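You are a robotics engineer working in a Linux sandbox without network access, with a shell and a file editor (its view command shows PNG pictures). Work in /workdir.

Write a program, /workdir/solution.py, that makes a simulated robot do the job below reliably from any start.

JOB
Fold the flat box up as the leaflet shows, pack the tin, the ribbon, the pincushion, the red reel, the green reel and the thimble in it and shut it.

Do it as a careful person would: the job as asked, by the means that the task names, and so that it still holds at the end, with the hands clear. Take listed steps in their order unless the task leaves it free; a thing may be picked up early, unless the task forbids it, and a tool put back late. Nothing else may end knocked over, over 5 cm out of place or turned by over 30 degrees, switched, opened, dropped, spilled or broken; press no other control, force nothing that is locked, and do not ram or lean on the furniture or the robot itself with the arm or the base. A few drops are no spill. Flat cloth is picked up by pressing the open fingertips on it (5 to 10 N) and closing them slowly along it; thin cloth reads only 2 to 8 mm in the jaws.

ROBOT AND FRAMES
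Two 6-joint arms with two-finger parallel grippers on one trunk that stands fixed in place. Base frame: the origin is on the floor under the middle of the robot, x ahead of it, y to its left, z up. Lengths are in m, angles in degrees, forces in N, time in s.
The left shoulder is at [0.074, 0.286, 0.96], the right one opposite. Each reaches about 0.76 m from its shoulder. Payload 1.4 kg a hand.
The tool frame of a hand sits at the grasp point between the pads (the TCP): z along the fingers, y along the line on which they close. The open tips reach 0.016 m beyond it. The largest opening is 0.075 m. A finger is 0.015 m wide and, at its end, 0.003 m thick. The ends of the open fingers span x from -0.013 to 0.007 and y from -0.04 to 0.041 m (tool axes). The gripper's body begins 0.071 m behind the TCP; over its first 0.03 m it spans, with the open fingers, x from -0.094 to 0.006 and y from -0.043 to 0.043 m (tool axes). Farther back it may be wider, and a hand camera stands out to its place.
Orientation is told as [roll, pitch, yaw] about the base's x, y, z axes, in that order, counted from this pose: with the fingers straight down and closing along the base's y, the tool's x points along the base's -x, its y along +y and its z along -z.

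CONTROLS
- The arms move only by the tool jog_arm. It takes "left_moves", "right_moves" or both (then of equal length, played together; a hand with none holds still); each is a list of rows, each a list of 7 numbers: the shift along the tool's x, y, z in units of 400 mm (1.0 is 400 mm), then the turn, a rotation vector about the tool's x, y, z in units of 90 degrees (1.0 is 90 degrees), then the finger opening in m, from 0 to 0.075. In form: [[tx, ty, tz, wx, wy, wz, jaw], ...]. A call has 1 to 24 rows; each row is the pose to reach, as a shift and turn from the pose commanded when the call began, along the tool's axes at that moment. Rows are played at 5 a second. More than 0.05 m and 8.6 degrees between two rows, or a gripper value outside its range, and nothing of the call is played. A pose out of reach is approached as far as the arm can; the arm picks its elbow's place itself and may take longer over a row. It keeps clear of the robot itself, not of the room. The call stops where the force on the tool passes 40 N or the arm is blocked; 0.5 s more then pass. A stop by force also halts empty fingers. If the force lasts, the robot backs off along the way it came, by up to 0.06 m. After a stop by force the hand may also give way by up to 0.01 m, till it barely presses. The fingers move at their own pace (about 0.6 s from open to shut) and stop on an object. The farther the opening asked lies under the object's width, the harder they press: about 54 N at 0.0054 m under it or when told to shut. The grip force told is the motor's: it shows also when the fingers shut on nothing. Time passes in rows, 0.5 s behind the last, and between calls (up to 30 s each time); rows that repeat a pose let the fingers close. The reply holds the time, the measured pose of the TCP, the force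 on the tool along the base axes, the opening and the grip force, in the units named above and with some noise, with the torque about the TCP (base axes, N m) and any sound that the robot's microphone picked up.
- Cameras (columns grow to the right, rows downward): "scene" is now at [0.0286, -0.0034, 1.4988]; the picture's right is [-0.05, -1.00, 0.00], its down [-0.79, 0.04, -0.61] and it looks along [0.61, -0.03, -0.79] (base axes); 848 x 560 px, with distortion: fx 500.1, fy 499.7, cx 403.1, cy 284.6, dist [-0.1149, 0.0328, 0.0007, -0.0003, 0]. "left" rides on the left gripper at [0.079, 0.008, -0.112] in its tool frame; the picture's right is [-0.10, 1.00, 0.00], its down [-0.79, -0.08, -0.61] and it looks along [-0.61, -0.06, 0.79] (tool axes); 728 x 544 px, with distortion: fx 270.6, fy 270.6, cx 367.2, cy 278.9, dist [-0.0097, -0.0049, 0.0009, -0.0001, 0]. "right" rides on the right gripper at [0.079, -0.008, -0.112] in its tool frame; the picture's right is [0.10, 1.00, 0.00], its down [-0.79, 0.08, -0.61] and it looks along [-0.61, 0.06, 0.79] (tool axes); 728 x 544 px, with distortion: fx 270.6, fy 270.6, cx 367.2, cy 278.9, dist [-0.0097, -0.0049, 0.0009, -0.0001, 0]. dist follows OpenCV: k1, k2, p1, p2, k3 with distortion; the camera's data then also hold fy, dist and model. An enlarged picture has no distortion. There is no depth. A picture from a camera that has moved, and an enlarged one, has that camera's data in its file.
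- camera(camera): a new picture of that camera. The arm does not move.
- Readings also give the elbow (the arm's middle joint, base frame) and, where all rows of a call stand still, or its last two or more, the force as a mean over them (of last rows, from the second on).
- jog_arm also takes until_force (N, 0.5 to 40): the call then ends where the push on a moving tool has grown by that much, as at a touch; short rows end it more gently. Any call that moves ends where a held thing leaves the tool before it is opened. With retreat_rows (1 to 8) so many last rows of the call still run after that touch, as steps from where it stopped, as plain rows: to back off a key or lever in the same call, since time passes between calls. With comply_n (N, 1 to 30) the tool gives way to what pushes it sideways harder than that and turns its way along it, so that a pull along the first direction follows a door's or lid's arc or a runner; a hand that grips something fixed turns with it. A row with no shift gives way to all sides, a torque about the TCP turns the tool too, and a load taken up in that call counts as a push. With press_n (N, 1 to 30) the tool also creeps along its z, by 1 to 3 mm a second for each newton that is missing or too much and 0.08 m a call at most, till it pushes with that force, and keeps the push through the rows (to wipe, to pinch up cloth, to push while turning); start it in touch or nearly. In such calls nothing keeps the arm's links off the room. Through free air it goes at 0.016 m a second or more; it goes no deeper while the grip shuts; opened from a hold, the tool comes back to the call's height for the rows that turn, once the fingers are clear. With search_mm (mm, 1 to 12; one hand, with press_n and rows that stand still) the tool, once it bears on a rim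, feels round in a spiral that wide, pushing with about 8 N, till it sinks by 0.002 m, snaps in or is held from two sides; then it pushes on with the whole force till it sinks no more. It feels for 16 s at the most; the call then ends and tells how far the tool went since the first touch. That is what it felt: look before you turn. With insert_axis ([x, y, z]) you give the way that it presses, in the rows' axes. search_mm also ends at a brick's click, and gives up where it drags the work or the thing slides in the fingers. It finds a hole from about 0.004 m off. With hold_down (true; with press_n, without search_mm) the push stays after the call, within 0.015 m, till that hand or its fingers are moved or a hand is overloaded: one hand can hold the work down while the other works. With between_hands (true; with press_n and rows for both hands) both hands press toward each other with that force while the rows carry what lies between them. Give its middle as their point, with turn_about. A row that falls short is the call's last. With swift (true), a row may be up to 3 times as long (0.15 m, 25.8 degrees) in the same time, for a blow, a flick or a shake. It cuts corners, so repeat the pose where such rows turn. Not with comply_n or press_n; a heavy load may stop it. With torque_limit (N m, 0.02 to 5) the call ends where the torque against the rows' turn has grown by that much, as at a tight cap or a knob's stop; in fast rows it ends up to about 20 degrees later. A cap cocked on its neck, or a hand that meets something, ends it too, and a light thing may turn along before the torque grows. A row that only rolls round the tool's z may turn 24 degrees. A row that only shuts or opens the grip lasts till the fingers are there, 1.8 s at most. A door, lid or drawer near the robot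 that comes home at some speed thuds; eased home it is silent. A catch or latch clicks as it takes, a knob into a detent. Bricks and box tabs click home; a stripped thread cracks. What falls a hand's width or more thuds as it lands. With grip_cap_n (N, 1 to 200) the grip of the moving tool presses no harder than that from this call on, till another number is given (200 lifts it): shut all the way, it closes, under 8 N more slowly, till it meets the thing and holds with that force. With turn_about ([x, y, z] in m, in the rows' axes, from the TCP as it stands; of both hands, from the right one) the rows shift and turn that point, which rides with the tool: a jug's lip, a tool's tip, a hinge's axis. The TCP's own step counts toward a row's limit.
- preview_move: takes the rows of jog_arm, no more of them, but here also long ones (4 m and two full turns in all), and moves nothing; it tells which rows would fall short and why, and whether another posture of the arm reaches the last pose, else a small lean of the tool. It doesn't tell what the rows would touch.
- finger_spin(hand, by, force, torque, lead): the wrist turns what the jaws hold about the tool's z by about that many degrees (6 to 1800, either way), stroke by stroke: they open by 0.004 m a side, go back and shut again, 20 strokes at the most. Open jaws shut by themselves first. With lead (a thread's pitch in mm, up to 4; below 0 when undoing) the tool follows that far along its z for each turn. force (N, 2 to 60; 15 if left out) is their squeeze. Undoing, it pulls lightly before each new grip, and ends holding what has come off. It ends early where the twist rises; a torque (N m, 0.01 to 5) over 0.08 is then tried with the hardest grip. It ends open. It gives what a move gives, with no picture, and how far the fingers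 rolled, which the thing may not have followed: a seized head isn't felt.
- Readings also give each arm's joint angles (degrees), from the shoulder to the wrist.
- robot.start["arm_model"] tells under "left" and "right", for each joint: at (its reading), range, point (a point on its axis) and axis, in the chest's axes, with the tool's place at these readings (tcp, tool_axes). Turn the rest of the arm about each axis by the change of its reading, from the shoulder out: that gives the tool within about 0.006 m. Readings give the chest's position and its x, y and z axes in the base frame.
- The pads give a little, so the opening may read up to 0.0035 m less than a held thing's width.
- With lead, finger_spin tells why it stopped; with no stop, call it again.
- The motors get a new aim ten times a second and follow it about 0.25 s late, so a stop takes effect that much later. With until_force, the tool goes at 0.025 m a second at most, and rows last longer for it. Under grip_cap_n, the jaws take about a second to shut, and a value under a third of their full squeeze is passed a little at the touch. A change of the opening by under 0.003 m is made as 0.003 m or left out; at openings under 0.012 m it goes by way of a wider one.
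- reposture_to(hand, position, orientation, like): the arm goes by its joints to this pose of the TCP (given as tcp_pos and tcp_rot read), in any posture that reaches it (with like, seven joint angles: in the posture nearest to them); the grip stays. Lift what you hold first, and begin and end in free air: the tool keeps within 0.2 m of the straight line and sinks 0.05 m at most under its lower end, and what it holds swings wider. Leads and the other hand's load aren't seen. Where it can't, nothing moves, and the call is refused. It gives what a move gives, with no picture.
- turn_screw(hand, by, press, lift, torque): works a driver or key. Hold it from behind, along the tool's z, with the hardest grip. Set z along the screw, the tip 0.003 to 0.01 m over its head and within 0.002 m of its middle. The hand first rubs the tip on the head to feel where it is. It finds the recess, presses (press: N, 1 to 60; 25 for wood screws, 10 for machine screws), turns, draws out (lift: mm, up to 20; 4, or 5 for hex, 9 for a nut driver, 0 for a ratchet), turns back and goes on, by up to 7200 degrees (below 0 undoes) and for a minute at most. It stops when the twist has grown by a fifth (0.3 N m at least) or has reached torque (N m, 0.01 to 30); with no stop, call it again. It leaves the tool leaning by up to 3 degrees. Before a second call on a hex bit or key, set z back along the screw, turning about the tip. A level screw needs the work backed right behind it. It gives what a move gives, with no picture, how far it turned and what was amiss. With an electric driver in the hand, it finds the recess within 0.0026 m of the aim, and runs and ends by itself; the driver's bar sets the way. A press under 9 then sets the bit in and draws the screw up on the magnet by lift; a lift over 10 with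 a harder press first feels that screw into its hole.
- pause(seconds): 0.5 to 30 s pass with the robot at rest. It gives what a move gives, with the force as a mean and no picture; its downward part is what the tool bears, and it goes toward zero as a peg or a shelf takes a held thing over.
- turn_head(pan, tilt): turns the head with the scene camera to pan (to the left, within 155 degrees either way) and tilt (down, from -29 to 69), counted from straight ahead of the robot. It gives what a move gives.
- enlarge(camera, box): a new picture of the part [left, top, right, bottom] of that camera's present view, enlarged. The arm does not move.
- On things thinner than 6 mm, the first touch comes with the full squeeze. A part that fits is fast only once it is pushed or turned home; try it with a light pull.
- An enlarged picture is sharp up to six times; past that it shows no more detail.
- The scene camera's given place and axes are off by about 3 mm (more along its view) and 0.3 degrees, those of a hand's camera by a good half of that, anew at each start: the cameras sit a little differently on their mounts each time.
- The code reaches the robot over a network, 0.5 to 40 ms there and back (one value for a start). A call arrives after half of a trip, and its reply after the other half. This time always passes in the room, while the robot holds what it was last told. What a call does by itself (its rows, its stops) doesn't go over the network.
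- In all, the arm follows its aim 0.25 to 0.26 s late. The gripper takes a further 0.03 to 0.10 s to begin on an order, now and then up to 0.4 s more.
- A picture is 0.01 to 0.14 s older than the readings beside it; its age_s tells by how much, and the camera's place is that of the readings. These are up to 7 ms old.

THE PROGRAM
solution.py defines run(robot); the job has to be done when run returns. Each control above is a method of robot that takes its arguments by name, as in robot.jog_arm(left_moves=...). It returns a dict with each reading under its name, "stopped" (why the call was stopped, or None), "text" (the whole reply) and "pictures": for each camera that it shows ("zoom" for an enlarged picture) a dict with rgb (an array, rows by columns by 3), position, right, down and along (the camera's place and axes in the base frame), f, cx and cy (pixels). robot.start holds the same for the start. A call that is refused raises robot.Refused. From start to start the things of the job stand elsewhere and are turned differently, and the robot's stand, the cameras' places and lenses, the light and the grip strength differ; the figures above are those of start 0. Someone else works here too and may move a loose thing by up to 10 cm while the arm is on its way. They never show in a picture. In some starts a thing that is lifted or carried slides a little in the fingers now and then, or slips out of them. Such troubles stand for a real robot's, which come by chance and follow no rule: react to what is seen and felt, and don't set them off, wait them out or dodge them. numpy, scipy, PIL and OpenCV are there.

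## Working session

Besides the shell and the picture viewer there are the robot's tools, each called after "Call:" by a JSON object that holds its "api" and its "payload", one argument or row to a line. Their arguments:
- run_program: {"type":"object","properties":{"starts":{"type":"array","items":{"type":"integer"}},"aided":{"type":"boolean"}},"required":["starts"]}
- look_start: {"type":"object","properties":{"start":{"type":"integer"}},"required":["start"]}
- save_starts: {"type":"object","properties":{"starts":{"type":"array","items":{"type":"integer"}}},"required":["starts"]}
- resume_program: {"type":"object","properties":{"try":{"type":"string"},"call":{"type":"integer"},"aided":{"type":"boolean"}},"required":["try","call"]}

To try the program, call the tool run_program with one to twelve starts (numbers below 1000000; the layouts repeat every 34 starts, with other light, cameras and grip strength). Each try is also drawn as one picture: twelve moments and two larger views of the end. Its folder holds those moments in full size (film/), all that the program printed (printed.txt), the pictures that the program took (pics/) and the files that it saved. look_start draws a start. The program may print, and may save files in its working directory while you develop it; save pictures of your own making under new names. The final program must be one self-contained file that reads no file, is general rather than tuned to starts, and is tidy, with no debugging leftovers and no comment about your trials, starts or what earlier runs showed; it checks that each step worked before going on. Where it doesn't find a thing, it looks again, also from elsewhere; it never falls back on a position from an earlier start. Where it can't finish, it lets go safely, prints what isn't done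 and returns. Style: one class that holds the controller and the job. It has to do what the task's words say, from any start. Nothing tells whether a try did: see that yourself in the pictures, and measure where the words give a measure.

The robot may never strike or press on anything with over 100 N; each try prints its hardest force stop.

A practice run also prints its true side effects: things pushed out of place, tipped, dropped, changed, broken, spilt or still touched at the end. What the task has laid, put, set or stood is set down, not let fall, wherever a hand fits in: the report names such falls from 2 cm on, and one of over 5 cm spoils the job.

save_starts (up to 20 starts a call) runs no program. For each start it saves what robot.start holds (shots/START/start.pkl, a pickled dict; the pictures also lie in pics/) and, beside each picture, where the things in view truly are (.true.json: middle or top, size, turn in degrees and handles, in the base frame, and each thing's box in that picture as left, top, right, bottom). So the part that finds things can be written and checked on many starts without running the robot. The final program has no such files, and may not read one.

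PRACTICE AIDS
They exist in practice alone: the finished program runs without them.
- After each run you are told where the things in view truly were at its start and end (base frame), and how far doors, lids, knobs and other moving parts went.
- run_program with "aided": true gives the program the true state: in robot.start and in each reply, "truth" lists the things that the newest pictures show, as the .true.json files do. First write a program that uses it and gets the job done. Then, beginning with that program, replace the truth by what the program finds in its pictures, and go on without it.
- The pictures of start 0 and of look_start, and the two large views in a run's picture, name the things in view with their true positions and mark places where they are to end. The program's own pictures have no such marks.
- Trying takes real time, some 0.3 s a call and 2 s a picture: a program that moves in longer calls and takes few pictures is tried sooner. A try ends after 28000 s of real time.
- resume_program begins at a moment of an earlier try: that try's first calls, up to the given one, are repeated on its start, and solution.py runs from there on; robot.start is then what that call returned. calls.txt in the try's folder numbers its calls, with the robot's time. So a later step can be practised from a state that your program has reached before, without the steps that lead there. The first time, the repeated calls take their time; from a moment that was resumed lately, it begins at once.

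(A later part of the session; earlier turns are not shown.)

```bash
cd /workdir && cat p4_job.py
```

```text
    # ---------------------------------------------------------------- handling card

    def hold(self, hand, x, y, force=16, heading=85, least=35, roll=45, height=110):
        """Presses the card on the table with shut fingers that point toward the heading."""
        toward = X * cos(heading) + Y * sin(heading)
        for lean in range(least, 56, 5):
            axes = (tool(ZERO, leaning(toward, lean), -toward) @ turn(Z, roll))[:3, :3]
            target = pose((x, y, CARD + bulge(axes, -Z)), axes)
            if self.reaches(hand, shift(*toward * 15) @ target):
                break
        self.travel(hand, shift(z=14) @ target, 0, height)
        self.settle(hand, 3)
        self.move(hand, key(target, rows=3), key(target, force=-Z * force, rows=4))

    def pinch(self, hand, target, jaw=50, thick=CARD):
        """Takes a standing panel by its faces from above."""
        self.travel(hand, target, jaw, 85)
        self.settle(hand, 2.5)
        width = self.grip(hand, 0)
        if not thick - 2.5 < width < thick + 3.5:
            raise Failed(f'the {hand} hand holds {width:.1f} mm instead of the card')

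    def lift_edge(self, crease, out, width, push, tilt=0, camera=Y, lean=4.5):
        """Raises a panel from the table: one finger presses on its edge and takes it up by friction."""
        def at(angle, inward, down=0, clear=ZERO, rows=1):
            along, normal = swung(out, angle)
            tip = crease + (Z - normal) * CARD / 2 + along * width - Z * ramp(angle, 28, 0, 48, 8, 72, 16)
            force = normal * ramp(angle, 0, 0, 10, 2.5, 30, 2) - out * inward - Z * down
            return one_finger(tip + clear + Z * 7 * sin(tilt), out, lean, 50, force, tilt, rows, camera)
        self.travel(LEFT, *at(0, 0, clear=8 * out + 12 * Z)[:2])
        self.settle(LEFT)
        pressing = self.load[RIGHT][2] * Z
        self.move(RIGHT, key(self.aim(RIGHT), force=pressing + push / 3 * out, rows=2), rest=0)
        self.move(LEFT, at(0, 0, 10, 5 * out, 4), at(0, 0, 5, 5 * out), at(0, 6.5, 5, rows=4), at(0, 6.5, 12, rows=3))
        self.move(LEFT, at(0, push, rows=3), *[at(angle, push * ramp(angle, 44, 1, 66, 0.4))
                                               for angle in (3, 7, 12, 18, 24, 30, 36, 42, 48, 54, 60, 66)])
        self.show('lift')
        self.move(LEFT, at(50, 0, clear=10 * out + 5 * Z, rows=5))
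        self.move(RIGHT, key(self.aim(RIGHT), force=pressing, rows=2), rest=0)

    def tip_up(self, hand, holder, grip, sign, degrees):
        """Tips what the hand has pinched over one side of the base, where the holder keeps a panel flat."""
        arc = [key(turn(Y, sign * angle, sign * SIDE * X) @ grip) for angle in np.linspace(0, degrees, 10)]
        self.move(hand, *arc, rest=12)
        self.show('tipped', RIGHT, HANDS)
        self.move(hand, *arc[:-4:-1], rest=0)
        self.move(holder, key(self.aim(holder), rows=3), key(shift(20 * sign, 0, 45) @ self.aim(holder)), rest=0)
        self.move(hand, *arc[-4::-1], rest=2)
        self.grip(hand, 30)
        self.move(hand, key(shift(z=50) @ grip))

    def overfold(self, crease, out, width, last, hard=0, tilt=25, camera=Y):
        """Pushes a partly raised panel far past upright, so that it springs back to about upright.
        The force follows what the crease asks for; hard is added near the end."""
        def at(angle, force=0, clear=ZERO):
            along, normal = swung(out, angle)
            depth = ramp(angle, 15, 11, 35, 17, 60, 20, 90, 17, 120, 14) * (Z if angle < 90 else along)
            tip = crease + (Z - normal) * CARD / 2 + along * width - depth + Z * 7 * sin(tilt)
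            push = normal * force * ramp(angle, 15, 0.3, 70, 1) - out * (force > 0) * ramp(angle, 40, 4, 70, 0)
            return one_finger(tip + clear, out, ramp(angle, 70, 7, 110, 0), ramp(angle, 84, 50, 120, 30), push, tilt, 1, camera)
        self.travel(LEFT, *at(15, 0, 10 * out + 4 * Z)[:2], height=25 if self.aim(LEFT)[2, 3] < 60 else 110)
        force, angle = 2.7, min(95, last - 15)
        self.move(LEFT, at(15, 0, 4 * out), at(15), *[at(a, force) for a in np.linspace(15, angle, 17)])
        steps = ((112, 0.4), (128, 0.4), (142, 0.4 + hard / 2)) if last > 142 else ()
        for goal, more in (*steps, (last, 0.5 + hard / 2), (last, 0), (last, 0)):
            normal = swung(out, angle)[1]
            lag = (self.aim(LEFT) - self.where(LEFT))[:3, 3] @ normal
            force = np.clip(force + more + 0.7 * lag / self.compliance(LEFT, normal), 1, 16)
            self.move(LEFT, *[at(a, force) for a in np.linspace(angle, goal, 4)[1:]], rest=2)
            angle = goal
        self.call('pause', seconds=2)
        self.show('over')
        self.unload(LEFT)
        self.move(LEFT, *[at(a) for a in np.linspace(last, last * 0.6 - 18, 7)])

    # ---------------------------------------------------------------- the side walls and their ears

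    def fold_side(self, sign):
        if sign > 0:
            self.hold(RIGHT, -30, -45, 21, heading=88, least=40, roll=-70)
        else:
            self.hold(RIGHT, 22, -45, 22, heading=92, least=45, roll=50)
        self.lift_edge(np.array([sign * SIDE, -8 * sign, 0]), sign * X, WALL, 7.5 + sign)
        self.show('lifted')
        self.overfold(np.array([sign * SIDE, 28, 0]), sign * X, WALL, 149 + sign, hard=5)

    def fold_ear(self, across, lengthwise, last=158):
        """Takes an ear from above and turns it until it lies almost against its side wall."""
        hinge, axis = np.array([across * SIDE, lengthwise * EAR, 0]), across * lengthwise * Z
        grip = tool(hinge + lengthwise * 45 * Y + 32 * Z, -Z, lengthwise * across * Y)

        def turned(angle, twist=0):
            return key(turn(axis, angle, hinge) @ grip, moment=axis * twist)
        self.pinch(LEFT, shift(x=14 * across) @ turned(4)[0], 70)
        self.show('pinch', 0)
        self.move(LEFT, *[turned(angle, 50 + 1.4 * angle) for angle in np.linspace(8, last - 16, 18)], pace=32)
        self.correct(LEFT)
        self.move(LEFT, *[turned(angle, 50 + 1.4 * angle) for angle in (last - 10, last - 5, last)], rest=12)
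        self.show('ear')
        self.unload(LEFT)
        self.move(LEFT, *[turned(angle) for angle in np.linspace(last, 88, 10)], pace=32)
        self.grip(LEFT, 26)

    # ---------------------------------------------------------------- the front wall

    def fold_front(self):
        """The left hand lifts the box by an ear to let the right one under the front wall, and then holds it down."""
        def at(y, z, lean, jaw, forward=0, upward=0, rows=1):
            hand = turn(X, lean) @ turn(Y, ramp(lean, 0, -20, 30, 0)) @ tool(ZERO, -Z, -X)
            tip, force = np.array([-45, y, z]), forward * Y + upward * Z
            middle = tip - hand[:3, 1] * jaw / 2
            return key(shift(*middle) @ hand, jaw, force, np.cross(tip - middle, force), rows)
        ear = np.array([-48, EAR, 20])
        grip = tool(ear, leaning(X, 6), -X)
        self.pinch(LEFT, grip, 40)
        self.travel(RIGHT, at(-200, 12, 47, 0)[0], 0, 30 if self.aim(RIGHT)[2, 3] < 40 else 110)
        self.move(LEFT, key(shift(z=22) @ turn(X, -5, ear) @ grip, rows=5))
        self.move(RIGHT, at(-150, 12, 47, 0), at(-146, 46, 47, 0))
        self.move(LEFT, key(grip, rows=5), key(grip, force=-14 * Z, rows=3))
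        self.track(RIGHT, [at(-136, 54, 47, 0, 1, 2), at(-123, 63, 47, 0, 2, 2), at(-108, 73, 45, 10, 2, 1.5),
                           at(-91, 82, 42, 25, 3, 1), at(-74, 87, 38, 45, 3)], 5)
        self.show('up', RIGHT)
        self.track(RIGHT, [at(-58, 89, 36, 58, 4, -1), at(-44, 85, 35, 64, 4, -3), at(-33, 76, 35, 64, 3, -4),
                           at(-28, 66, 35, 64, 2, -5)], 2)
        self.show('over', RIGHT)
        self.unload(LEFT)
        self.grip(LEFT, 30)
        self.move(LEFT, key(shift(z=50) @ self.aim(LEFT)), key(shift(x=40, y=140, z=110) @ self.aim(LEFT)))
        try:
            self.track(RIGHT, [at(-26, 52, 20, 62, 1, -6), at(-25, 40, 12, 56, 0, -6), at(-27, 28, 5, 50, 0, -5),
                               at(-34, 19, 0, 50, 0, -3)], 2)
        except Slipped:
            pass
        self.show('down', RIGHT, (RIGHT,))
        self.unload(RIGHT)
        self.grip(RIGHT, 0, 12)
        self.move(RIGHT, key(shift(z=-8) @ self.aim(RIGHT), force=-22 * Z, rows=5), rest=3)
        self.show('pinched', RIGHT, (RIGHT,))

    # ---------------------------------------------------------------- the lid

    def start_wing(self, sign):
        """Creases a wing against the table."""
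        grip = tool((-35, -63, 33), leaning(X, 50), -X) if sign > 0 else tool((15, -63, 26), leaning(X, 15), -X)
        spot = tool((sign * 108, 195, CARD), -Z, Y)
        self.travel(LEFT, shift(z=12) @ spot, 0)
        self.settle(LEFT, 3)
        self.pinch(RIGHT, grip, 40, 9.8)
        self.move(LEFT, key(spot, rows=3), key(spot, force=-14 * Z, rows=4))
        self.tip_up(RIGHT, LEFT, grip, sign, 43.5 - 3.5 * sign)

    def fold_wing(self, sign):
        if sign > 0:
            self.hold(RIGHT, -40, 160, 21, heading=73, least=46, roll=-30)
        else:
            self.hold(RIGHT, 26, 137, 22, heading=62, least=40, roll=60)
        self.overfold(np.array([sign * WING, 203, 0]), sign * X, 45.6, 157)

    def fold_flap(self):
        self.hold(RIGHT, -33, 155, 23, heading=70, least=46, roll=-30)
        self.lift_edge(np.array([-10, FLAP, 0]), Y, 44.6, 8, 0, -X)
        self.show('lifted')
        self.overfold(np.array([8, FLAP, 0]), Y, 44.6, 121, 0, 0, -X)

    def fold_back(self):
        """The right hand tips the tray to let the left one under the lid, and then holds it down."""
        grip = tool((-10, -63, 22), leaning(X, 15), -X)
        self.pinch(RIGHT, grip, 44, 9.8)
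        self.travel(LEFT, nudge(300, 22, 47)[0], 0)
        self.settle(LEFT, 3)
        self.move(RIGHT, key(turn(X, 12, -68 * Y) @ grip, rows=5))
        self.move(LEFT, nudge(218, 24, 47), nudge(212, 50, 47))
        self.show('under', RIGHT, HANDS)
        self.move(RIGHT, key(grip, rows=4), key(grip, force=-12 * Z, moment=-250 * X, rows=3))
        arc = []
        for angle in range(22, 93, 5):
            along, normal = swung(Y, angle)
            tip = BACK * Y + along * ramp(angle, 16, 153, 45, 150, 72, 100, 90, 46) - normal * 4
            arc.append(nudge(tip[1], tip[2], 47, normal * ramp(angle, 20, 1, 72, 2.5, 90, 6)))
        self.move(LEFT, *arc, rest=8)
        self.show('back', RIGHT, HANDS)
        self.move(LEFT, nudge(100, 60, 47), nudge(140, 80, 47), nudge(215, 80, 47))
        self.unload(RIGHT)
        self.grip(RIGHT, 40)
        self.move(RIGHT, key(shift(z=55) @ grip))

    def shut(self, rest=66, tuck=91):
        """One left finger brings the lid over and the other backs the box up. The right fingers first hold
        the front wall down, then bend the flap in."""
        hinge, jaw = np.array([0, BACK, WALL + 1]), 73

        def on_lid(angle, force=2.2, backing=0, clear=0):
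            along, normal = swung(Y, angle)
            upper = hinge + along * ramp(angle, 90, 72, 130, 60, 150, 58, 169, 52) - normal * (2.5 + clear)
            lean = min(49, np.degrees(np.arccos(np.clip((BACK + 3.5 + clear - upper[1]) / jaw, 0, 1))))
            half = (Y * cos(lean) - Z * sin(lean)) * jaw / 2
            return key(shift(*upper + half - 12 * X) @ nudge(0, 0, lean)[0], jaw, normal * force - Y * backing,
                       np.cross(half, -normal * force - Y * backing))

        def on_flap(angle, bend, clear=0):
            along, normal = swung(Y, angle + bend)
            tip = hinge + swung(Y, angle)[0] * (FLAP - LID) + along * 30 - normal * (3.5 + clear)
            return key(shift(*tip + 10 * X) @ nudge(0, 0, -48)[0], 0, normal * max(0, bend - rest) * 0.11)
        self.travel(RIGHT, nudge(-58, 70, -50)[0], 0)
        self.settle(RIGHT)
        self.move(RIGHT, nudge(-58, 57, -50, rows=2), nudge(-58, 57, -50, -10 * Z + 2 * Y, rows=4))
        self.travel(LEFT, shift(y=120, z=-10) @ on_lid(72)[0], jaw)
        self.move(LEFT, key(shift(y=50) @ on_lid(72)[0]), *[on_lid(angle) for angle in np.linspace(72, 141, 13)])
        self.show('half', RIGHT, HANDS)
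        self.move(RIGHT, nudge(-64, 66, -50, rows=4), nudge(-108, 90, -50), nudge(-98, 135, -48), on_flap(141, rest, 18))
        self.settle(RIGHT, 2.5)
        self.zoom()
        self.move(RIGHT, on_flap(141, rest, 8))

        def both(path):
            self.together([on_lid(angle, ramp(bend, rest, 2.2, 86, 1.2, 106, 2.6), 0.085 * (bend - rest)) for angle, bend in path],
                          [on_flap(angle, bend) for angle, bend in path])
        both(np.linspace((141, rest), (146, 82), 8))
        self.show('bent', RIGHT, HANDS)
        both(np.linspace((146, 82), (153, tuck), 8))
        self.show('bent', RIGHT, HANDS)
        self.zoom()
        both(np.linspace((153, tuck), (167, tuck), 10))
        self.show('in', RIGHT, HANDS)
        self.zoom()
        self.together([on_lid(168, 3.5)[:3] + (5,)], [nudge(-78, 66, -48, rows=5)])
        self.move(RIGHT, nudge(-105, 105, -40))
        self.show('let go', RIGHT, HANDS)
        self.move(RIGHT, nudge(-44, 100, -35), nudge(-44, 80, -35, -2 * Z, 3), nudge(-48, 56, -35, -5 * Z, 6), rest=5)
        self.show('pressed', RIGHT, HANDS)
        self.move(LEFT, key(shift(y=12, z=8) @ self.aim(LEFT), rows=4), key(shift(y=70, z=80) @ self.aim(LEFT)))
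        self.show('left off', RIGHT, HANDS)
        self.unload(RIGHT)
        self.move(RIGHT, key(shift(z=15) @ self.aim(RIGHT), rows=4), key(shift(y=-60, z=60) @ self.aim(RIGHT)))
        self.show('free', RIGHT, HANDS)
        for _ in range(2):
            self.call('pause', seconds=30)
            self.show('later', RIGHT, ())
```

```bash
cd /workdir && cat dev.py mk.py dry.py
```

```text
import pickle, base64, time
np.set_printoptions(precision=1, suppress=True, linewidth=200)
TRACE=[];SEEN=set()
class Dev(BoxPacker):
    def __init__(s, robot):
        s.log=[];s.ckpt={};s.count=0;s.truth={}
        if SAVED:
            s.__dict__.update(pickle.loads(base64.b64decode(SAVED)));s.robot=robot;s.state.update(robot.start)
        else:
            BoxPacker.__init__(s, robot)
    def call(s, name, **k):
        r=BoxPacker.call(s, name, **k);s.count+=1
        if r.get('heard'): print('   heard',r['heard'],s.count)
        x=[l for l in r['text'].split('\n') if l and not l.startswith(('clock','left','right','chest','head','stops so far','stopped'))]
        if x and name in('jog_arm','pause'): print('   note',' '.join(x)[:150])
        if name in('jog_arm','pause') and 'left' in s.goal and 'right' in s.goal:
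            TRACE.append('%d %s '%(s.count,name[0])+' '.join(s.hand(h)+' q'+str(np.degrees(s.joints(h)).round().astype(int)).replace('  ',' ') for h in HANDS if h+'_moves' in k)+(' STOP' if r['stopped'] else ''))
        if r.get('pictures') and name in('camera','enlarge'):
            s.truth={t['name'].replace('flat box ',''):t for t in r.get('truth') or []}
            s.log.append(dict(pic=list(r['pictures'].values())[0],cam=k['camera'],truth=r.get('truth'),count=s.count,box=s.box.copy(),joints={h:s.joints(h) for h in HANDS},state={a:b for a,b in s.state.items() if a not in('pictures','truth','text','arm_model')}))
        return r
    def restate(s,h):
        if 'left' in s.goal and 'right' in s.goal: print('   restate',s.hand(h))
        BoxPacker.restate(s,h)
    def mark(s, name):
        d={k:v for k,v in s.__dict__.items() if k not in('robot','log','ckpt')};d['state']={a:b for a,b in s.state.items() if a not in('pictures','truth','text')}
        s.ckpt[name]=(s.count,pickle.dumps(d));print('#',name,s.count,'t%.0f'%s.state['clock'])
    def parts(s):
        o=' '.join('%s=%.0f'%(''.join(w[0] for w in n.split()),t['now']) for n,t in s.truth.items() if 'now' in t and abs(t['now'])>1.5)
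        t=s.truth.get('flat box')
        if t:
            c=apply(inverse(s.box),np.multiply(t['centre'],1000));o+=' box(%.0f,%.0f,%.0f y%.0f t%.0f)'%(*c,t['yaw']-np.degrees(np.arctan2(s.box[1,0],s.box[0,0])),t['tilt'])
        return o
    def hand(s,h):
        return '%s(%.0f,%.0f,%.1f) e(%.0f,%.0f,%.0f) w%.1f f(%.0f,%.0f,%.0f)'%(h[0],*s.where(h)[:3,3],*(s.where(h)-s.aim(h))[:3,3],s.width(h),*s.state[h+'_contact_force'])
    def show(s, tag, cam=LEFT, hands=(LEFT,)):
        if cam: s.call('camera',camera=cam)
        print('  ',tag,*[s.hand(h) for h in hands],s.parts() if cam else '')
    def zoom(s, tag='', at=(0,0,30), size=170):
        if not hasattr(s,'sc'): s.sc={k:v for k,v in s.call('camera',camera='scene')['pictures']['scene'].items() if k!='rgb'}
        p=s.sc;d=np.array([p['right'],p['down'],p['along']])@(apply(s.box,at)-np.multiply(p['position'],1000));u=d[:2]/d[2]*p['f']+[p['cx'],p['cy']];r=size*p['f']/d[2]
        s.call('enlarge',camera='scene',box=np.clip([u[0]-r,u[1]-r*.66,u[0]+r,u[1]+r*.66],0,[848,560,848,560]).tolist());print('  ',tag,s.parts())
    def locate(s, tag='locate', cam=LEFT):
        s.call('camera',camera=cam)
        if 'flat box' not in s.truth: s.call('camera',camera='scene')
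        print('  ',tag,s.parts());t=s.truth.get('flat box')
        if t: s.box=shift(t['centre'][0]*1000,t['centre'][1]*1000,740)@turn(Z,t['yaw'])
def run(robot):
    d=Dev(robot)
    try:
        go=START is None
        for name,step in STEPS:
            go=go or name==START
            if go:
                d.mark(name)
                if name==STOP: break
                step(d)
        else: d.mark('end')
    except Failed as e: print('FAILED',str(e)[:170]);[print(t) for t in TRACE[-2:]]
    finally:
        pickle.dump(TRACE,open('trace.pkl','wb'));pickle.dump(d.log,open('log.pkl','wb'));pickle.dump(d.ckpt,open('ckpt.pkl','wb'))
# mk.py [run step] [stop=name]: builds solution.py; with run+step it embeds that checkpoint and prints the call to resume from
import sys,glob,pickle,base64
a=[x for x in sys.argv[1:] if '=' not in x];o=dict(x.split('=') for x in sys.argv[1:] if '=' in x);saved=start=None
if a:
    d=sorted(glob.glob('runs/*'))[-1] if a[0]=='-' else glob.glob(f'runs/{int(a[0]):03d}_*')[0]
    n,b=pickle.load(open(d+'/ckpt.pkl','rb'))[a[1]];saved=base64.b64encode(b).decode();start=a[2] if len(a)>2 else a[1];print('resume',d[5:],n)
src=''.join(open(f).read() for f in('p1_head.py','p1b_pic.py','p2_arm.py','p3_see.py','p4_job.py','dev.py','base.py',o.get('exp','exp')+'.py'))
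open('solution.py','w').write(src+f'\nSAVED={saved!r}\nSTART={start!r}\nSTOP={o.get("stop")!r}\n')
# kinematic mock: dry.py [x,y,yaw] [-v]; reports limits, hand-hand and plate clearances per step
import pickle,sys,numpy as np,base64
G={};exec(open('solution.py').read(),G);globals().update({k:G[k] for k in('pose','rotation','rotation_vector','Rotation','inverse','apply','TIP','DOWN','HANDS','shift','turn','Z')})
ROWS=[int(a[1:]) for a in sys.argv if a[0]=='@'];np.set_printoptions(legacy='1.25')
BOX=[np.array(a.split(','),float) for a in sys.argv[1:] if ',' in a]
def links(K,h,q):
    c=K.chain[h];T=np.eye(4);P=[];A=[]
    for p,a,d in zip(c['points'],c['axes'],q-c['zero']):
        P.append(apply(T,p));A.append(T[:3,:3]@a);R=rotation(a*d);T=T@pose(p-R@p,R)
    return T@c['tip']@inverse(TIP),P,A
def spheres(K,h,q,jaw):
    T,P,A=links(K,h,q);L=[]
    for s in(-1,1):
        L+=[(-3,s*(jaw/2+2),8,6),(-8,s*(jaw/2+4),-8,10),(-8,s*(jaw/2+7),-30,13),(-32,s*(jaw/2+7),-32,13)]+[(x,s*(jaw/2+12),-58,14) for x in(-8,-30,-52,-74)]
    L+=[(x,y,-84,16) for x in(-10,-44,-78) for y in(-29,0,29)]+[(-44,0,z,31) for z in(-105,-130,-155)]+[(90,0,-122,18),(55,0,-127,8),(20,0,-127,8)]
    L=np.array(L);C2=[P[4],P[4]-A[4]*40,P[3]]+[P[3]+(P[2]-P[3])*f for f in(.2,.4,.6,.8,1)]
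    return np.vstack([apply(T,L[:,:3]),C2]),np.r_[L[:,3],[32,34]+[36]*6]
import inspect
NAME={}
def ST():
    f=sys._getframe();o=[]
    while f: o.append(f.f_code.co_name);f=f.f_back
    o=o[o.index('play2')+1:];return '<'.join([x for x in o if x not in('move','<lambda>','run','<module>')][:2])
class Mock:
    class Refused(Exception):pass
    def __init__(s,n):
        s.start=pickle.load(open(f'shots/{n}/start.pkl','rb'));s.K=G['BoxPacker'](s);s.pics=s.start['pictures']
        if G['SAVED']: d=pickle.loads(base64.b64decode(G['SAVED']));s.start=d['state'];s.K.chain=d['chain'];s.K.state=dict(s.start)
        s.st=dict(s.start);s.q={h:s.K.joints(h) for h in HANDS};s.T={h:links(s.K,h,s.q[h])[0] for h in HANDS};s.jaw={h:75 for h in HANDS};s.reset();s.card=None
    def reset(s): s.m=dict(cmd=(999,0),slip=(999,0),cplate=(999,0),hands=(999,0),plate=(999,0),low=(999,0),far=(0,0),card=(999,0))
    def sense(s,h):
        q=s.dev.goal[h];T=links(s.K,h,q)[0];s.st[h+'_tcp_pos']=(T[:3,3]/1000).tolist();s.st[h+'_tcp_rot']=Rotation.from_matrix(T[:3,:3]@DOWN).as_euler('xyz',degrees=True).tolist();s.st[h+'_joint angles']=np.insert(np.degrees(q),2,0).tolist()
    def row(s,plans):
        import copy;d=s.dev;keep={k:copy.deepcopy(getattr(d,k)) for k in('lead','goal','strain','load')};s.rows(plans);d.__dict__.update(keep)
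    def rows(s,plans):
        for i in range(max(map(len,plans.values()))):
            d=s.dev;C={}
            for h,p in plans.items(): s.q[h],s.jaw[h],ld=p[min(i,len(p)-1)];d.commands(h,s.q[h],ld)
            C={h:d.goal[h]+d.strain[h]+d.lead[h] if h in d.goal else s.q[h] for h in HANDS};n=d.count;NAME[n]=ST()
            (a,ra),(b,rb)=[spheres(s.K,h,s.q[h]+s.dev.offset[h],s.jaw[h]) for h in HANDS]
            (a0,_),(b0,_),(a1,_),(b1,_)=[spheres(s.K,h,Q[h],s.jaw[h]) for Q in(s.q,C) for h in HANDS]
            gap=lambda a,b:np.linalg.norm(a[:,None]-b,axis=2)-ra[:,None]-rb
            G3=[gap(a1,b1),gap(a1,b0),gap(a0,b1)];v=[round(g.min()) for g in G3]
            if n+1 in ROWS: print(n+1,i+1,v,[np.unravel_index(g.argmin(),g.shape) for g in G3[:2]])
            s.m['cmd']=min(s.m['cmd'],(v[0],n));s.m['slip']=min(s.m['slip'],(v[1 if 'left' in plans else 2],n))
            s.m['cplate']=min(s.m['cplate'],*[(round((np.hypot(np.maximum(c[:,0]-160,0),np.maximum(np.abs(c[:,2]-885)-10,0))-ra).min()),n) for c in(a1,b1)])
            dd=np.linalg.norm(a[:,None]-b,axis=2)-ra[:,None]-rb
            if round(dd.min())<s.m['hands'][0]: s.worst=(a,ra,b,rb,s.dev.box.copy(),np.unravel_index(dd.argmin(),dd.shape))
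            s.m['hands']=min(s.m['hands'],(round((np.linalg.norm(a[:,None]-b,axis=2)-ra[:,None]-rb).min()),n))
            for h,c,r in(('l',a,ra),('r',b,rb)):
                s.m['plate']=min(s.m['plate'],(round((np.hypot(np.maximum(c[:,0]-160,0),np.maximum(np.abs(c[:,2]-885)-10,0))-r).min()),n,h))
                s.m['low']=min(s.m['low'],(round((c[8:,2]-r[8:])[np.r_[4:8,8:len(r)-8]].min()-740),n,h))
            if s.card is not None:
                for h,c,r in(('l',a,ra),('r',b,rb)):
                    k=np.r_[2:8,10:len(r)] if h==G.get('WATCH',{}).get(s.name,'r') else np.r_[16:len(r)]
                    s.m['card']=min(s.m['card'],(round((np.linalg.norm(c[k,None]-apply(s.dev.box,s.card),axis=2)-r[k,None]).min()),n,h))
            s.m['far']=max(s.m['far'],(round((a[:,0]+ra)[a[:,2]<950].max(initial=0)),n))
    def jog_arm(s,**k):
        for h in HANDS:
            if h+'_moves' in k: s.sense(h);s.st[h+'_grip_width']=s.dev.jaw[h]/1000 or Width()
        return dict(s.st,text='',stopped=None)
    def camera(s,camera): return dict(s.st,text='',pictures={camera:s.pics[camera]},truth=[dict(name=n,now=100) for n in('right lid wing','left lid wing','lid flap')])
    def enlarge(s,camera,box): return dict(s.st,text='',pictures={'zoom':s.pics[camera]})
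    def __getattr__(s,n): return lambda **k:dict(s.st,text='')
class Width(float):
    def __new__(c,v=.003): return float.__new__(c,v)
    def __mul__(s,o): return Width(float(s)*o)
    def __lt__(s,o): return True
    def __gt__(s,o): return True
import cv2
exec(open('model0.py').read().split('def project')[0]);PICS=[]
def draw(name,a,ra,b,rb,B,ij):
    im=np.full((520,330,3),255,np.uint8);k=.6;c=B[:3,3]
    top=lambda p:(int(165-(p[1]-c[1])*k),int(150-(p[0]-c[0])*k));side=lambda p:(int(165-(p[1]-c[1])*k),int(515-(p[2]-740)*k))
    cv2.polylines(im,[np.array([top(p) for p in apply(B,np.c_[OUT*1000,0*OUT[:,0]])])],True,(0,150,0));cv2.line(im,top([160,900]),top([160,-900]),(0,0,0))
    for f in(top,side):
        for P,R,col,i in((a,ra,(200,0,0),ij[0]),(b,rb,(0,0,200),ij[1])):
            for j,(p,r) in enumerate(zip(P,R)): cv2.circle(im,f(p),int(r*k),col,2 if j==i else 1)
    cv2.putText(im,name,(3,15),0,.6,(0,0,0));return im
M=Mock(19);D=G['Dev'];play,mark,init=D.play,D.mark,D.__init__
def init2(s,r): init(s,r);M.dev=s
def play2(s,plans,**k): M.row(plans);play(s,plans,**k)
def mark2(s,name):
    if M.m['hands'][0]<999: print('  %-8s'%M.name,*['%s %s'%(k,'/'.join(map(str,v))+(':'+NAME[v[1]] if v[0]<dict(cmd=25,cplate=30,hands=20,card=8,low=12).get(k,-999) else '')) for k,v in M.m.items() if v[0]<999 and k!='plate'],'!!' if M.m['hands'][0]<15 or M.m['cmd'][0]<22 or M.m['cplate'][0]<30 else '')
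    if M.m['hands'][0]<60: PICS.append(draw(M.name,*M.worst))
    M.reset();M.name=name
    if name in G.get('FOLDS',{}):
        F=G['folded'](G['FOLDS'][name]);C=[]
        for n,(_,_,_,o) in G['PANELS'].items():
            o=np.c_[o,np.full(len(o),1.5)];e=np.vstack([np.linspace(a,b,int(np.linalg.norm(a-b)/8)+2) for a,b in zip(o,np.roll(o,1,0))]);C.append(apply(F[n],e))
        C=np.vstack(C);M.card=C[C[:,2]>8]
    if BOX and name not in('begin',):
        b=BOX[min(len(BOX)-1,getattr(s,'phase',0))];s.box=shift(*b[:2],740)@turn(Z,b[2])
D.play,D.mark,D.__init__=play2,mark2,init2
G['print']=print if '-v' in sys.argv else lambda *a,**k:print(*a,'in',M.name,M.dev.count) if a[0]=='FAILED' else None
G['pickle']=type('P',(),dict(dump=staticmethod(lambda *a:None),loads=staticmethod(pickle.loads),dumps=staticmethod(lambda *a:b'')));G['open']=lambda *a:None
G['run'](M)
if PICS: cv2.imwrite('tmp/m1.png',np.hstack(PICS[:6]))
```

```bash
cd /workdir && cat base.py exp.py e2.py ecal.py vt.py tr.py v.py
```

```text
def begin(s):
    s.offset={'left': np.radians([-0.34, 0.15, 0.7, -0.84, 0.55, 3.64]), 'right': np.radians([-2.09, 0.73, 0.8, 2.84, 0.0, 2.44])}
    for h in HANDS: s.relax(h)
    s.call('turn_head',pan=25,tilt=62)
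    s.park(RIGHT)
    s.box=shift(356,97,740)@turn(Z,-3.2)
def drag(s,spot,motion,N=10):
    t=tool((*spot,CARD),-Z,-X)
    s.travel(LEFT,shift(z=10)@t,OPEN)
    s.move(LEFT,key(t,rows=3),key(t,force=-N*Z,rows=3))
    s.track(LEFT,[key(turn(Z,motion[2]*f,np.array([*spot,0])+np.array([*motion[:2],0])*f)@shift(motion[0]*f,motion[1]*f)@t,force=-N*Z) for f in np.linspace(0,1,13)[1:]],4)
    s.show('dragged',0);s.unload(LEFT);s.move(LEFT,key(shift(z=80)@s.aim(LEFT)));s.locate(str(motion))
def drags(s):
    drag(s,(0,0),(30,100,0))
    drag(s,(0,0),(0,0,40))
    drag(s,(0,180),(0,0,-40))
    drag(s,(0,0),(0,60,-20))
    for i in range(2):
        m=inverse(s.box)@shift(390,200,740);drag(s,(0,0),(m[0,3],m[1,3],np.degrees(np.arctan2(m[1,0],m[0,0]))))
def up(s,tag='up'):
    s.unload(LEFT);s.travel(LEFT,tool((0,190,130),-Z,Y));s.locate(tag)
def ears(s,b):
    if b>0: s.hold(RIGHT,10,-165,13,heading=75,least=51,roll=85,height=30)
    for a in(-1,1): s.fold_ear(a,b)
    up(s)
def fin(s): s.park(RIGHT);s.park(LEFT);s.zoom()
def front(s):
    s.unload(RIGHT);s.move(RIGHT,key(shift(y=-45,z=20)@s.aim(RIGHT)));s.fold_front()
def up2(s,tag='up'):
    s.unload(LEFT);s.travel(LEFT,tool((0,320,130),leaning(-Y,10),Y));s.locate(tag)
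def retry(s,fold,name,least):
    for i in range(3):
        fold();up2(s)
        if s.truth.get(name,{}).get('now',0)>least: return
    raise Failed(name)
STEPS=[('tip1',lambda s:(s.start_wing(1),s.locate())),('tip2',lambda s:(s.start_wing(-1),up2(s))),('wing1',lambda s:(s.fold_wing(1),up2(s))),('wing2',lambda s:(s.fold_wing(-1),up2(s))),('flap',lambda s:retry(s,s.fold_flap,'lid flap',35)),
('back',lambda s:(s.fold_back(),s.locate('back',RIGHT))),('shut',lambda s:s.shut()),('fin',fin)]
TR={'far side':90,'near side':90,'far back ear':90,'near back ear':90,'far front ear':90,'near front ear':90,'front':90,'top':90,'inner':90}
FOLDS={'tip1':TR,'wing1':TR,'wing2':{**TR,'far wing':97},'flap':{**TR,'far wing':97,'near wing':97}}
def ang(s,*names,cam=RIGHT):
    s.call('camera',camera=cam);return ' '.join('%.1f'%s.truth[n]['now'] if n in s.truth else '-' for n in names)
def click(s):
    def P(t): print(t,'w%.1f g%.0f z%.1f'%(s.width(RIGHT),s.state['right_finger_force'],s.where(RIGHT)[2,3]),ang(s,'front wall','wall top','inner wall'))
    P('start');s.grip(RIGHT,0,200);P('full');a=s.aim(RIGHT)
    s.move(RIGHT,key(a,force=-20*Z,rows=4),rest=3);P('down')
    s.unload(RIGHT);s.grip(RIGHT,20);P('open');s.grip(RIGHT,0,12);P('cap12')
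    s.move(RIGHT,key(shift(z=-8)@a,force=-22*Z,rows=5),rest=3);P('down')
    s.grip(RIGHT,0,200);P('full');s.unload(RIGHT)
    g=shift(402,105,740);m=inverse(s.box)@g;a=s.aim(RIGHT)
    s.move(RIGHT,key(shift(z=5)@a),key(shift(z=5)@m@a),key(m@a));s.box=g
    s.grip(RIGHT,30);s.move(RIGHT,key(shift(x=30,z=90)@s.aim(RIGHT)));s.call('pause',seconds=3);P('free');s.locate('done',RIGHT)
    print([k for k in s.state if not k.startswith(('left','right'))])
def reloc(s):
    a,b=s.truth.get('flat box'),s.truth.get('lid')
    if a and b:
        a,b=np.multiply(a['centre'],1000),np.multiply(b['centre'],1000);d=b-a;s.box=shift(b[0],b[1],740)@turn(Z,np.degrees(np.arctan2(-d[0],d[1])))@shift(y=-181.3)
def trial(s,tilt,lean,seat,push,fast,y=186):
    out=-X;crease=np.array([-WING,y,0]);width=45.6
    def at(angle,inward,down=0,clear=ZERO,rows=1):
        along,normal=swung(out,angle);tip=crease+(Z-normal)*CARD/2+along*width
        force=normal*ramp(angle,0,0,10,2.5,30,2)-out*inward-Z*down
        return one_finger(tip+clear+Z*7*sin(tilt),out,lean,50,force,tilt,rows,Y)
    def P():
        w=s.where(LEFT);t=w[:3,3]+w[:3,1]*np.sign(w[:3,1]@out)*25-Z*7*sin(tilt);return '(%.1f %.1f %s)'%(t[0]+127.6,t[2],ang(s,'left lid wing',cam=LEFT))
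    s.travel(LEFT,*at(0,0,clear=8*out+12*Z)[:2],height=20);s.settle(LEFT)
    s.move(LEFT,at(0,0,10,5*out,4),at(0,0,5,5*out,1),at(0,7,5,rows=4),at(0,7,seat,rows=3),at(0,push,seat,rows=1));w=s.where(LEFT);o=['lean%.1f'%np.degrees(np.arcsin(-w[:3,2]@out))]
    if fast: s.move(LEFT,at(0,push,rows=1),at(6,push),at(11,push))
    else: s.move(LEFT,at(0,push,rows=6),*[at(angle,push) for angle in np.r_[1:9:1.25]])
    o+=[P()];print(tilt,lean,seat,push,fast,*o)
    s.move(LEFT,at(8,0,clear=8*out+8*Z,rows=3));reloc(s)
def trials(s):
    L=[(15,0,17,7,0),(15,1.5,17,7,0),(15,3,17,7,0),(15,4.5,17,7,0),(6,0,17,7,0),(6,1.5,17,7,0),(6,3,17,7,0),(6,4.5,17,7,0),
       (15,-1.5,17,7,0),(15,3,17,4,0),(15,1.5,17,4,0),(15,3,17,11,0),(15,1.5,17,11,0),(15,3,8,7,0),(15,1.5,8,7,0),(6,3,17,11,0)]
    for i,p in enumerate(L):
        if i==0:
            s.travel(LEFT,tool((-130,240,60),leaning(-Y,15),Y),50);s.call('camera',camera=LEFT);reloc(s)
            s.hold(RIGHT,36,140,25,heading=61,least=40,roll=60,height=40 if i else 110)
        try: trial(s,*p)
        except Failed as e: print(p,str(e)[:90])
STEPS=[('click',click),('trials',trials)]
def begin(s):
    for h in HANDS: s.relax(h)
    s.view(LEFT,s.robot.start['pictures'][LEFT])
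    s.call('turn_head',pan=8,tilt=60)
    for h in HANDS: s.park(h)
    s.overview=s.look(SCENE);s.search(s.overview,270,np.arange(-180,180,4))
    c=s.box[:3,3];v=s.close_up(c-(230,290,0),c+(230,330,0));print(s.fit([v],(14,8,4)),s.belief[PLACE]);s.close_up((190,-330,740),(830,130,770))
def poses(h):
    B=shift(400,170,740)
    def hold(x,y,z,heading,lean,roll):
        t=X*cos(heading)+Y*sin(heading);return tool((x,y,z),leaning(t,lean),-t)@turn(Z,roll)
    if h==LEFT: P=[tool((0,60,200),-Z,Y),tool((0,0,200),-Z,-X),tool((90,0,60),-Z,Y),tool((-110,0,60),-Z,Y),tool((-80,20,60),leaning(-Y,25),Y),tool((60,-80,60),-Z,Y),tool((60,-80,60),-Z,-Y),tool((-70,90,60),-Z,-Y),tool((-70,-90,60),-Z,-X),
        tool((90,140,60),leaning(-Y,25),Y),tool((0,230,60),-Z,-X),nudge(200,60,47)[0],nudge(20,80,47)[0],tool((0,250,130),leaning(-Y,10),Y),tool((0,60,200),-Z,Y)]
    else: P=[tool((0,-130,200),leaning(Y,20),-Y),tool((-30,-130,180),leaning(X,15),-X),hold(-30,-30,60,88,40,-70),hold(22,-30,60,92,45,50),hold(10,-150,60,75,51,85),nudge(-150,60,-47)[0],nudge(-50,90,-36)[0],nudge(-50,60,-5)[0],
        tool((-35,-130,60),leaning(X,50),-X),tool((15,-130,60),leaning(X,15),-X),hold(-40,90,60,73,46,-30),hold(26,70,60,62,40,60),tool((0,-250,100),leaning(X,20),-X),tool((60,-250,100),leaning(Y,20),-Y),tool((0,-130,200),leaning(Y,20),-Y)]
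    return [inverse(G)@B@p for p in P for G in[np.eye(4)]]
def cal(s):
    for h in HANDS:
        for i,p in enumerate(poses(h)):
            t=inverse(s.box)@p
            if not s.reaches(h,t): print('skip',h,i);continue
            s.travel(h,t,50,60);s.call('pause',seconds=.5);s.call('camera',camera=h)
        s.park(h)
STEPS=[('begin',begin),('cal',cal)]
# offline vision test helpers
import pickle,glob,json,time,sys
exec(''.join(open(f).read() for f in('p1_head.py','p1b_pic.py','p2_arm.py','p3_see.py','p4_job.py')))
from montage import montage
np.set_printoptions(precision=1,suppress=True,linewidth=200,legacy='1.25')
class R0:
    def __init__(s,n): s.start=pickle.load(open(f'shots/{n}/start.pkl','rb'))
def packer(n): return BoxPacker(R0(n))
def log(r): return pickle.load(open(glob.glob(f'runs/{r:03d}_*')[0]+'/log.pkl','rb'))
def lview(K,l):
    K.state.update(l['state']);return K.view(l['cam'],l['pic'])
def draw(K,v,txt='',wire=True):
    im=np.clip(255*(v.rgb[...,::-1]/255.)**.75*1.1,0,255).astype(np.uint8).copy();E=inverse(K.eye(v)[0])
    if wire:
        for n,F in K.panels().items():
            o=np.c_[PANELS[n][3],np.full(len(PANELS[n][3]),1.5)];P=apply(E@F,o)
            if P[:,2].min()>20: cv2.polylines(im,[np.round(pixels(v,P)*16).astype(np.int32)],True,(255,255,255),1,cv2.LINE_AA,4)
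    if hasattr(v,'debug'):
        at,keep,miss=v.debug;m=np.full(len(at),99.);m[keep]=miss
        for u,e in zip(at,m):
            if np.abs(u).max()<3000: cv2.circle(im,tuple(np.round(u*16).astype(int).tolist()),24,(0,255,0) if abs(e)<1.5 else (0,0,255) if e<99 else (255,0,255),-1,cv2.LINE_AA,4)
    cv2.putText(im,txt,(5,28),0,.9,(0,255,255),2);return im
NAMES={'right side':'far side','left side':'near side','back wall':'back','front wall':'front','wall top':'top','inner wall':'inner','lid':'lid','lid flap':'flap','right lid wing':'far wing','left lid wing':'near wing'}
NAMES.update({f'{a} {e} ear':f'{b} {e} ear' for a,b in(('right','far'),('left','near')) for e in('back','front')})
def truth(T):
    T={t['name']:t for t in T or []};b=T.get('flat box')
    return (np.r_[np.multiply(b['centre'][:2],1000),b['yaw']] if b else None),{NAMES[n[9:]]:t['now'] for n,t in T.items() if 'now' in t}
def log2(r,n): return pickle.load(open(f'runs/{r:03d}_start{n}/log.pkl','rb'))
import sys,glob,pickle
d=sorted(glob.glob('runs/*'))[-1];T=pickle.load(open(d+'/trace.pkl','rb'));a,b=int(sys.argv[1]),int(sys.argv[2])
for t in T:
    if a<=int(t.split()[0])<=b: print(t)
import sys,glob,cv2,numpy as np
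from montage import montage
# v.py run cols width idx... (index into the pictures taken)
d=sorted(glob.glob('runs/*'))[-1] if sys.argv[1]=='-' else glob.glob(f'runs/{int(sys.argv[1]):03d}_*')[0]
F=[f for f in sorted(glob.glob(d+'/pics/*.png')) if '/000_' not in f];print(d,len(F))
I=[int(a) for a in sys.argv[4:]] or range(len(F));O=[]
for i in I:
    im=cv2.imread(F[i]);im=np.clip(255*(im/255.)**.75*1.1,0,255).astype(np.uint8)
    if im.shape[:2]!=(565,848): im=cv2.resize(im[:int(im.shape[1]*565/848)],(848,565))
    cv2.putText(im,f'{i} '+F[i].split('/')[-1][:-4],(5,25),0,.9,(0,255,255),2);O.append(im)
montage(O,'tmp/m1.png',int(sys.argv[2]),int(sys.argv[3]))
```

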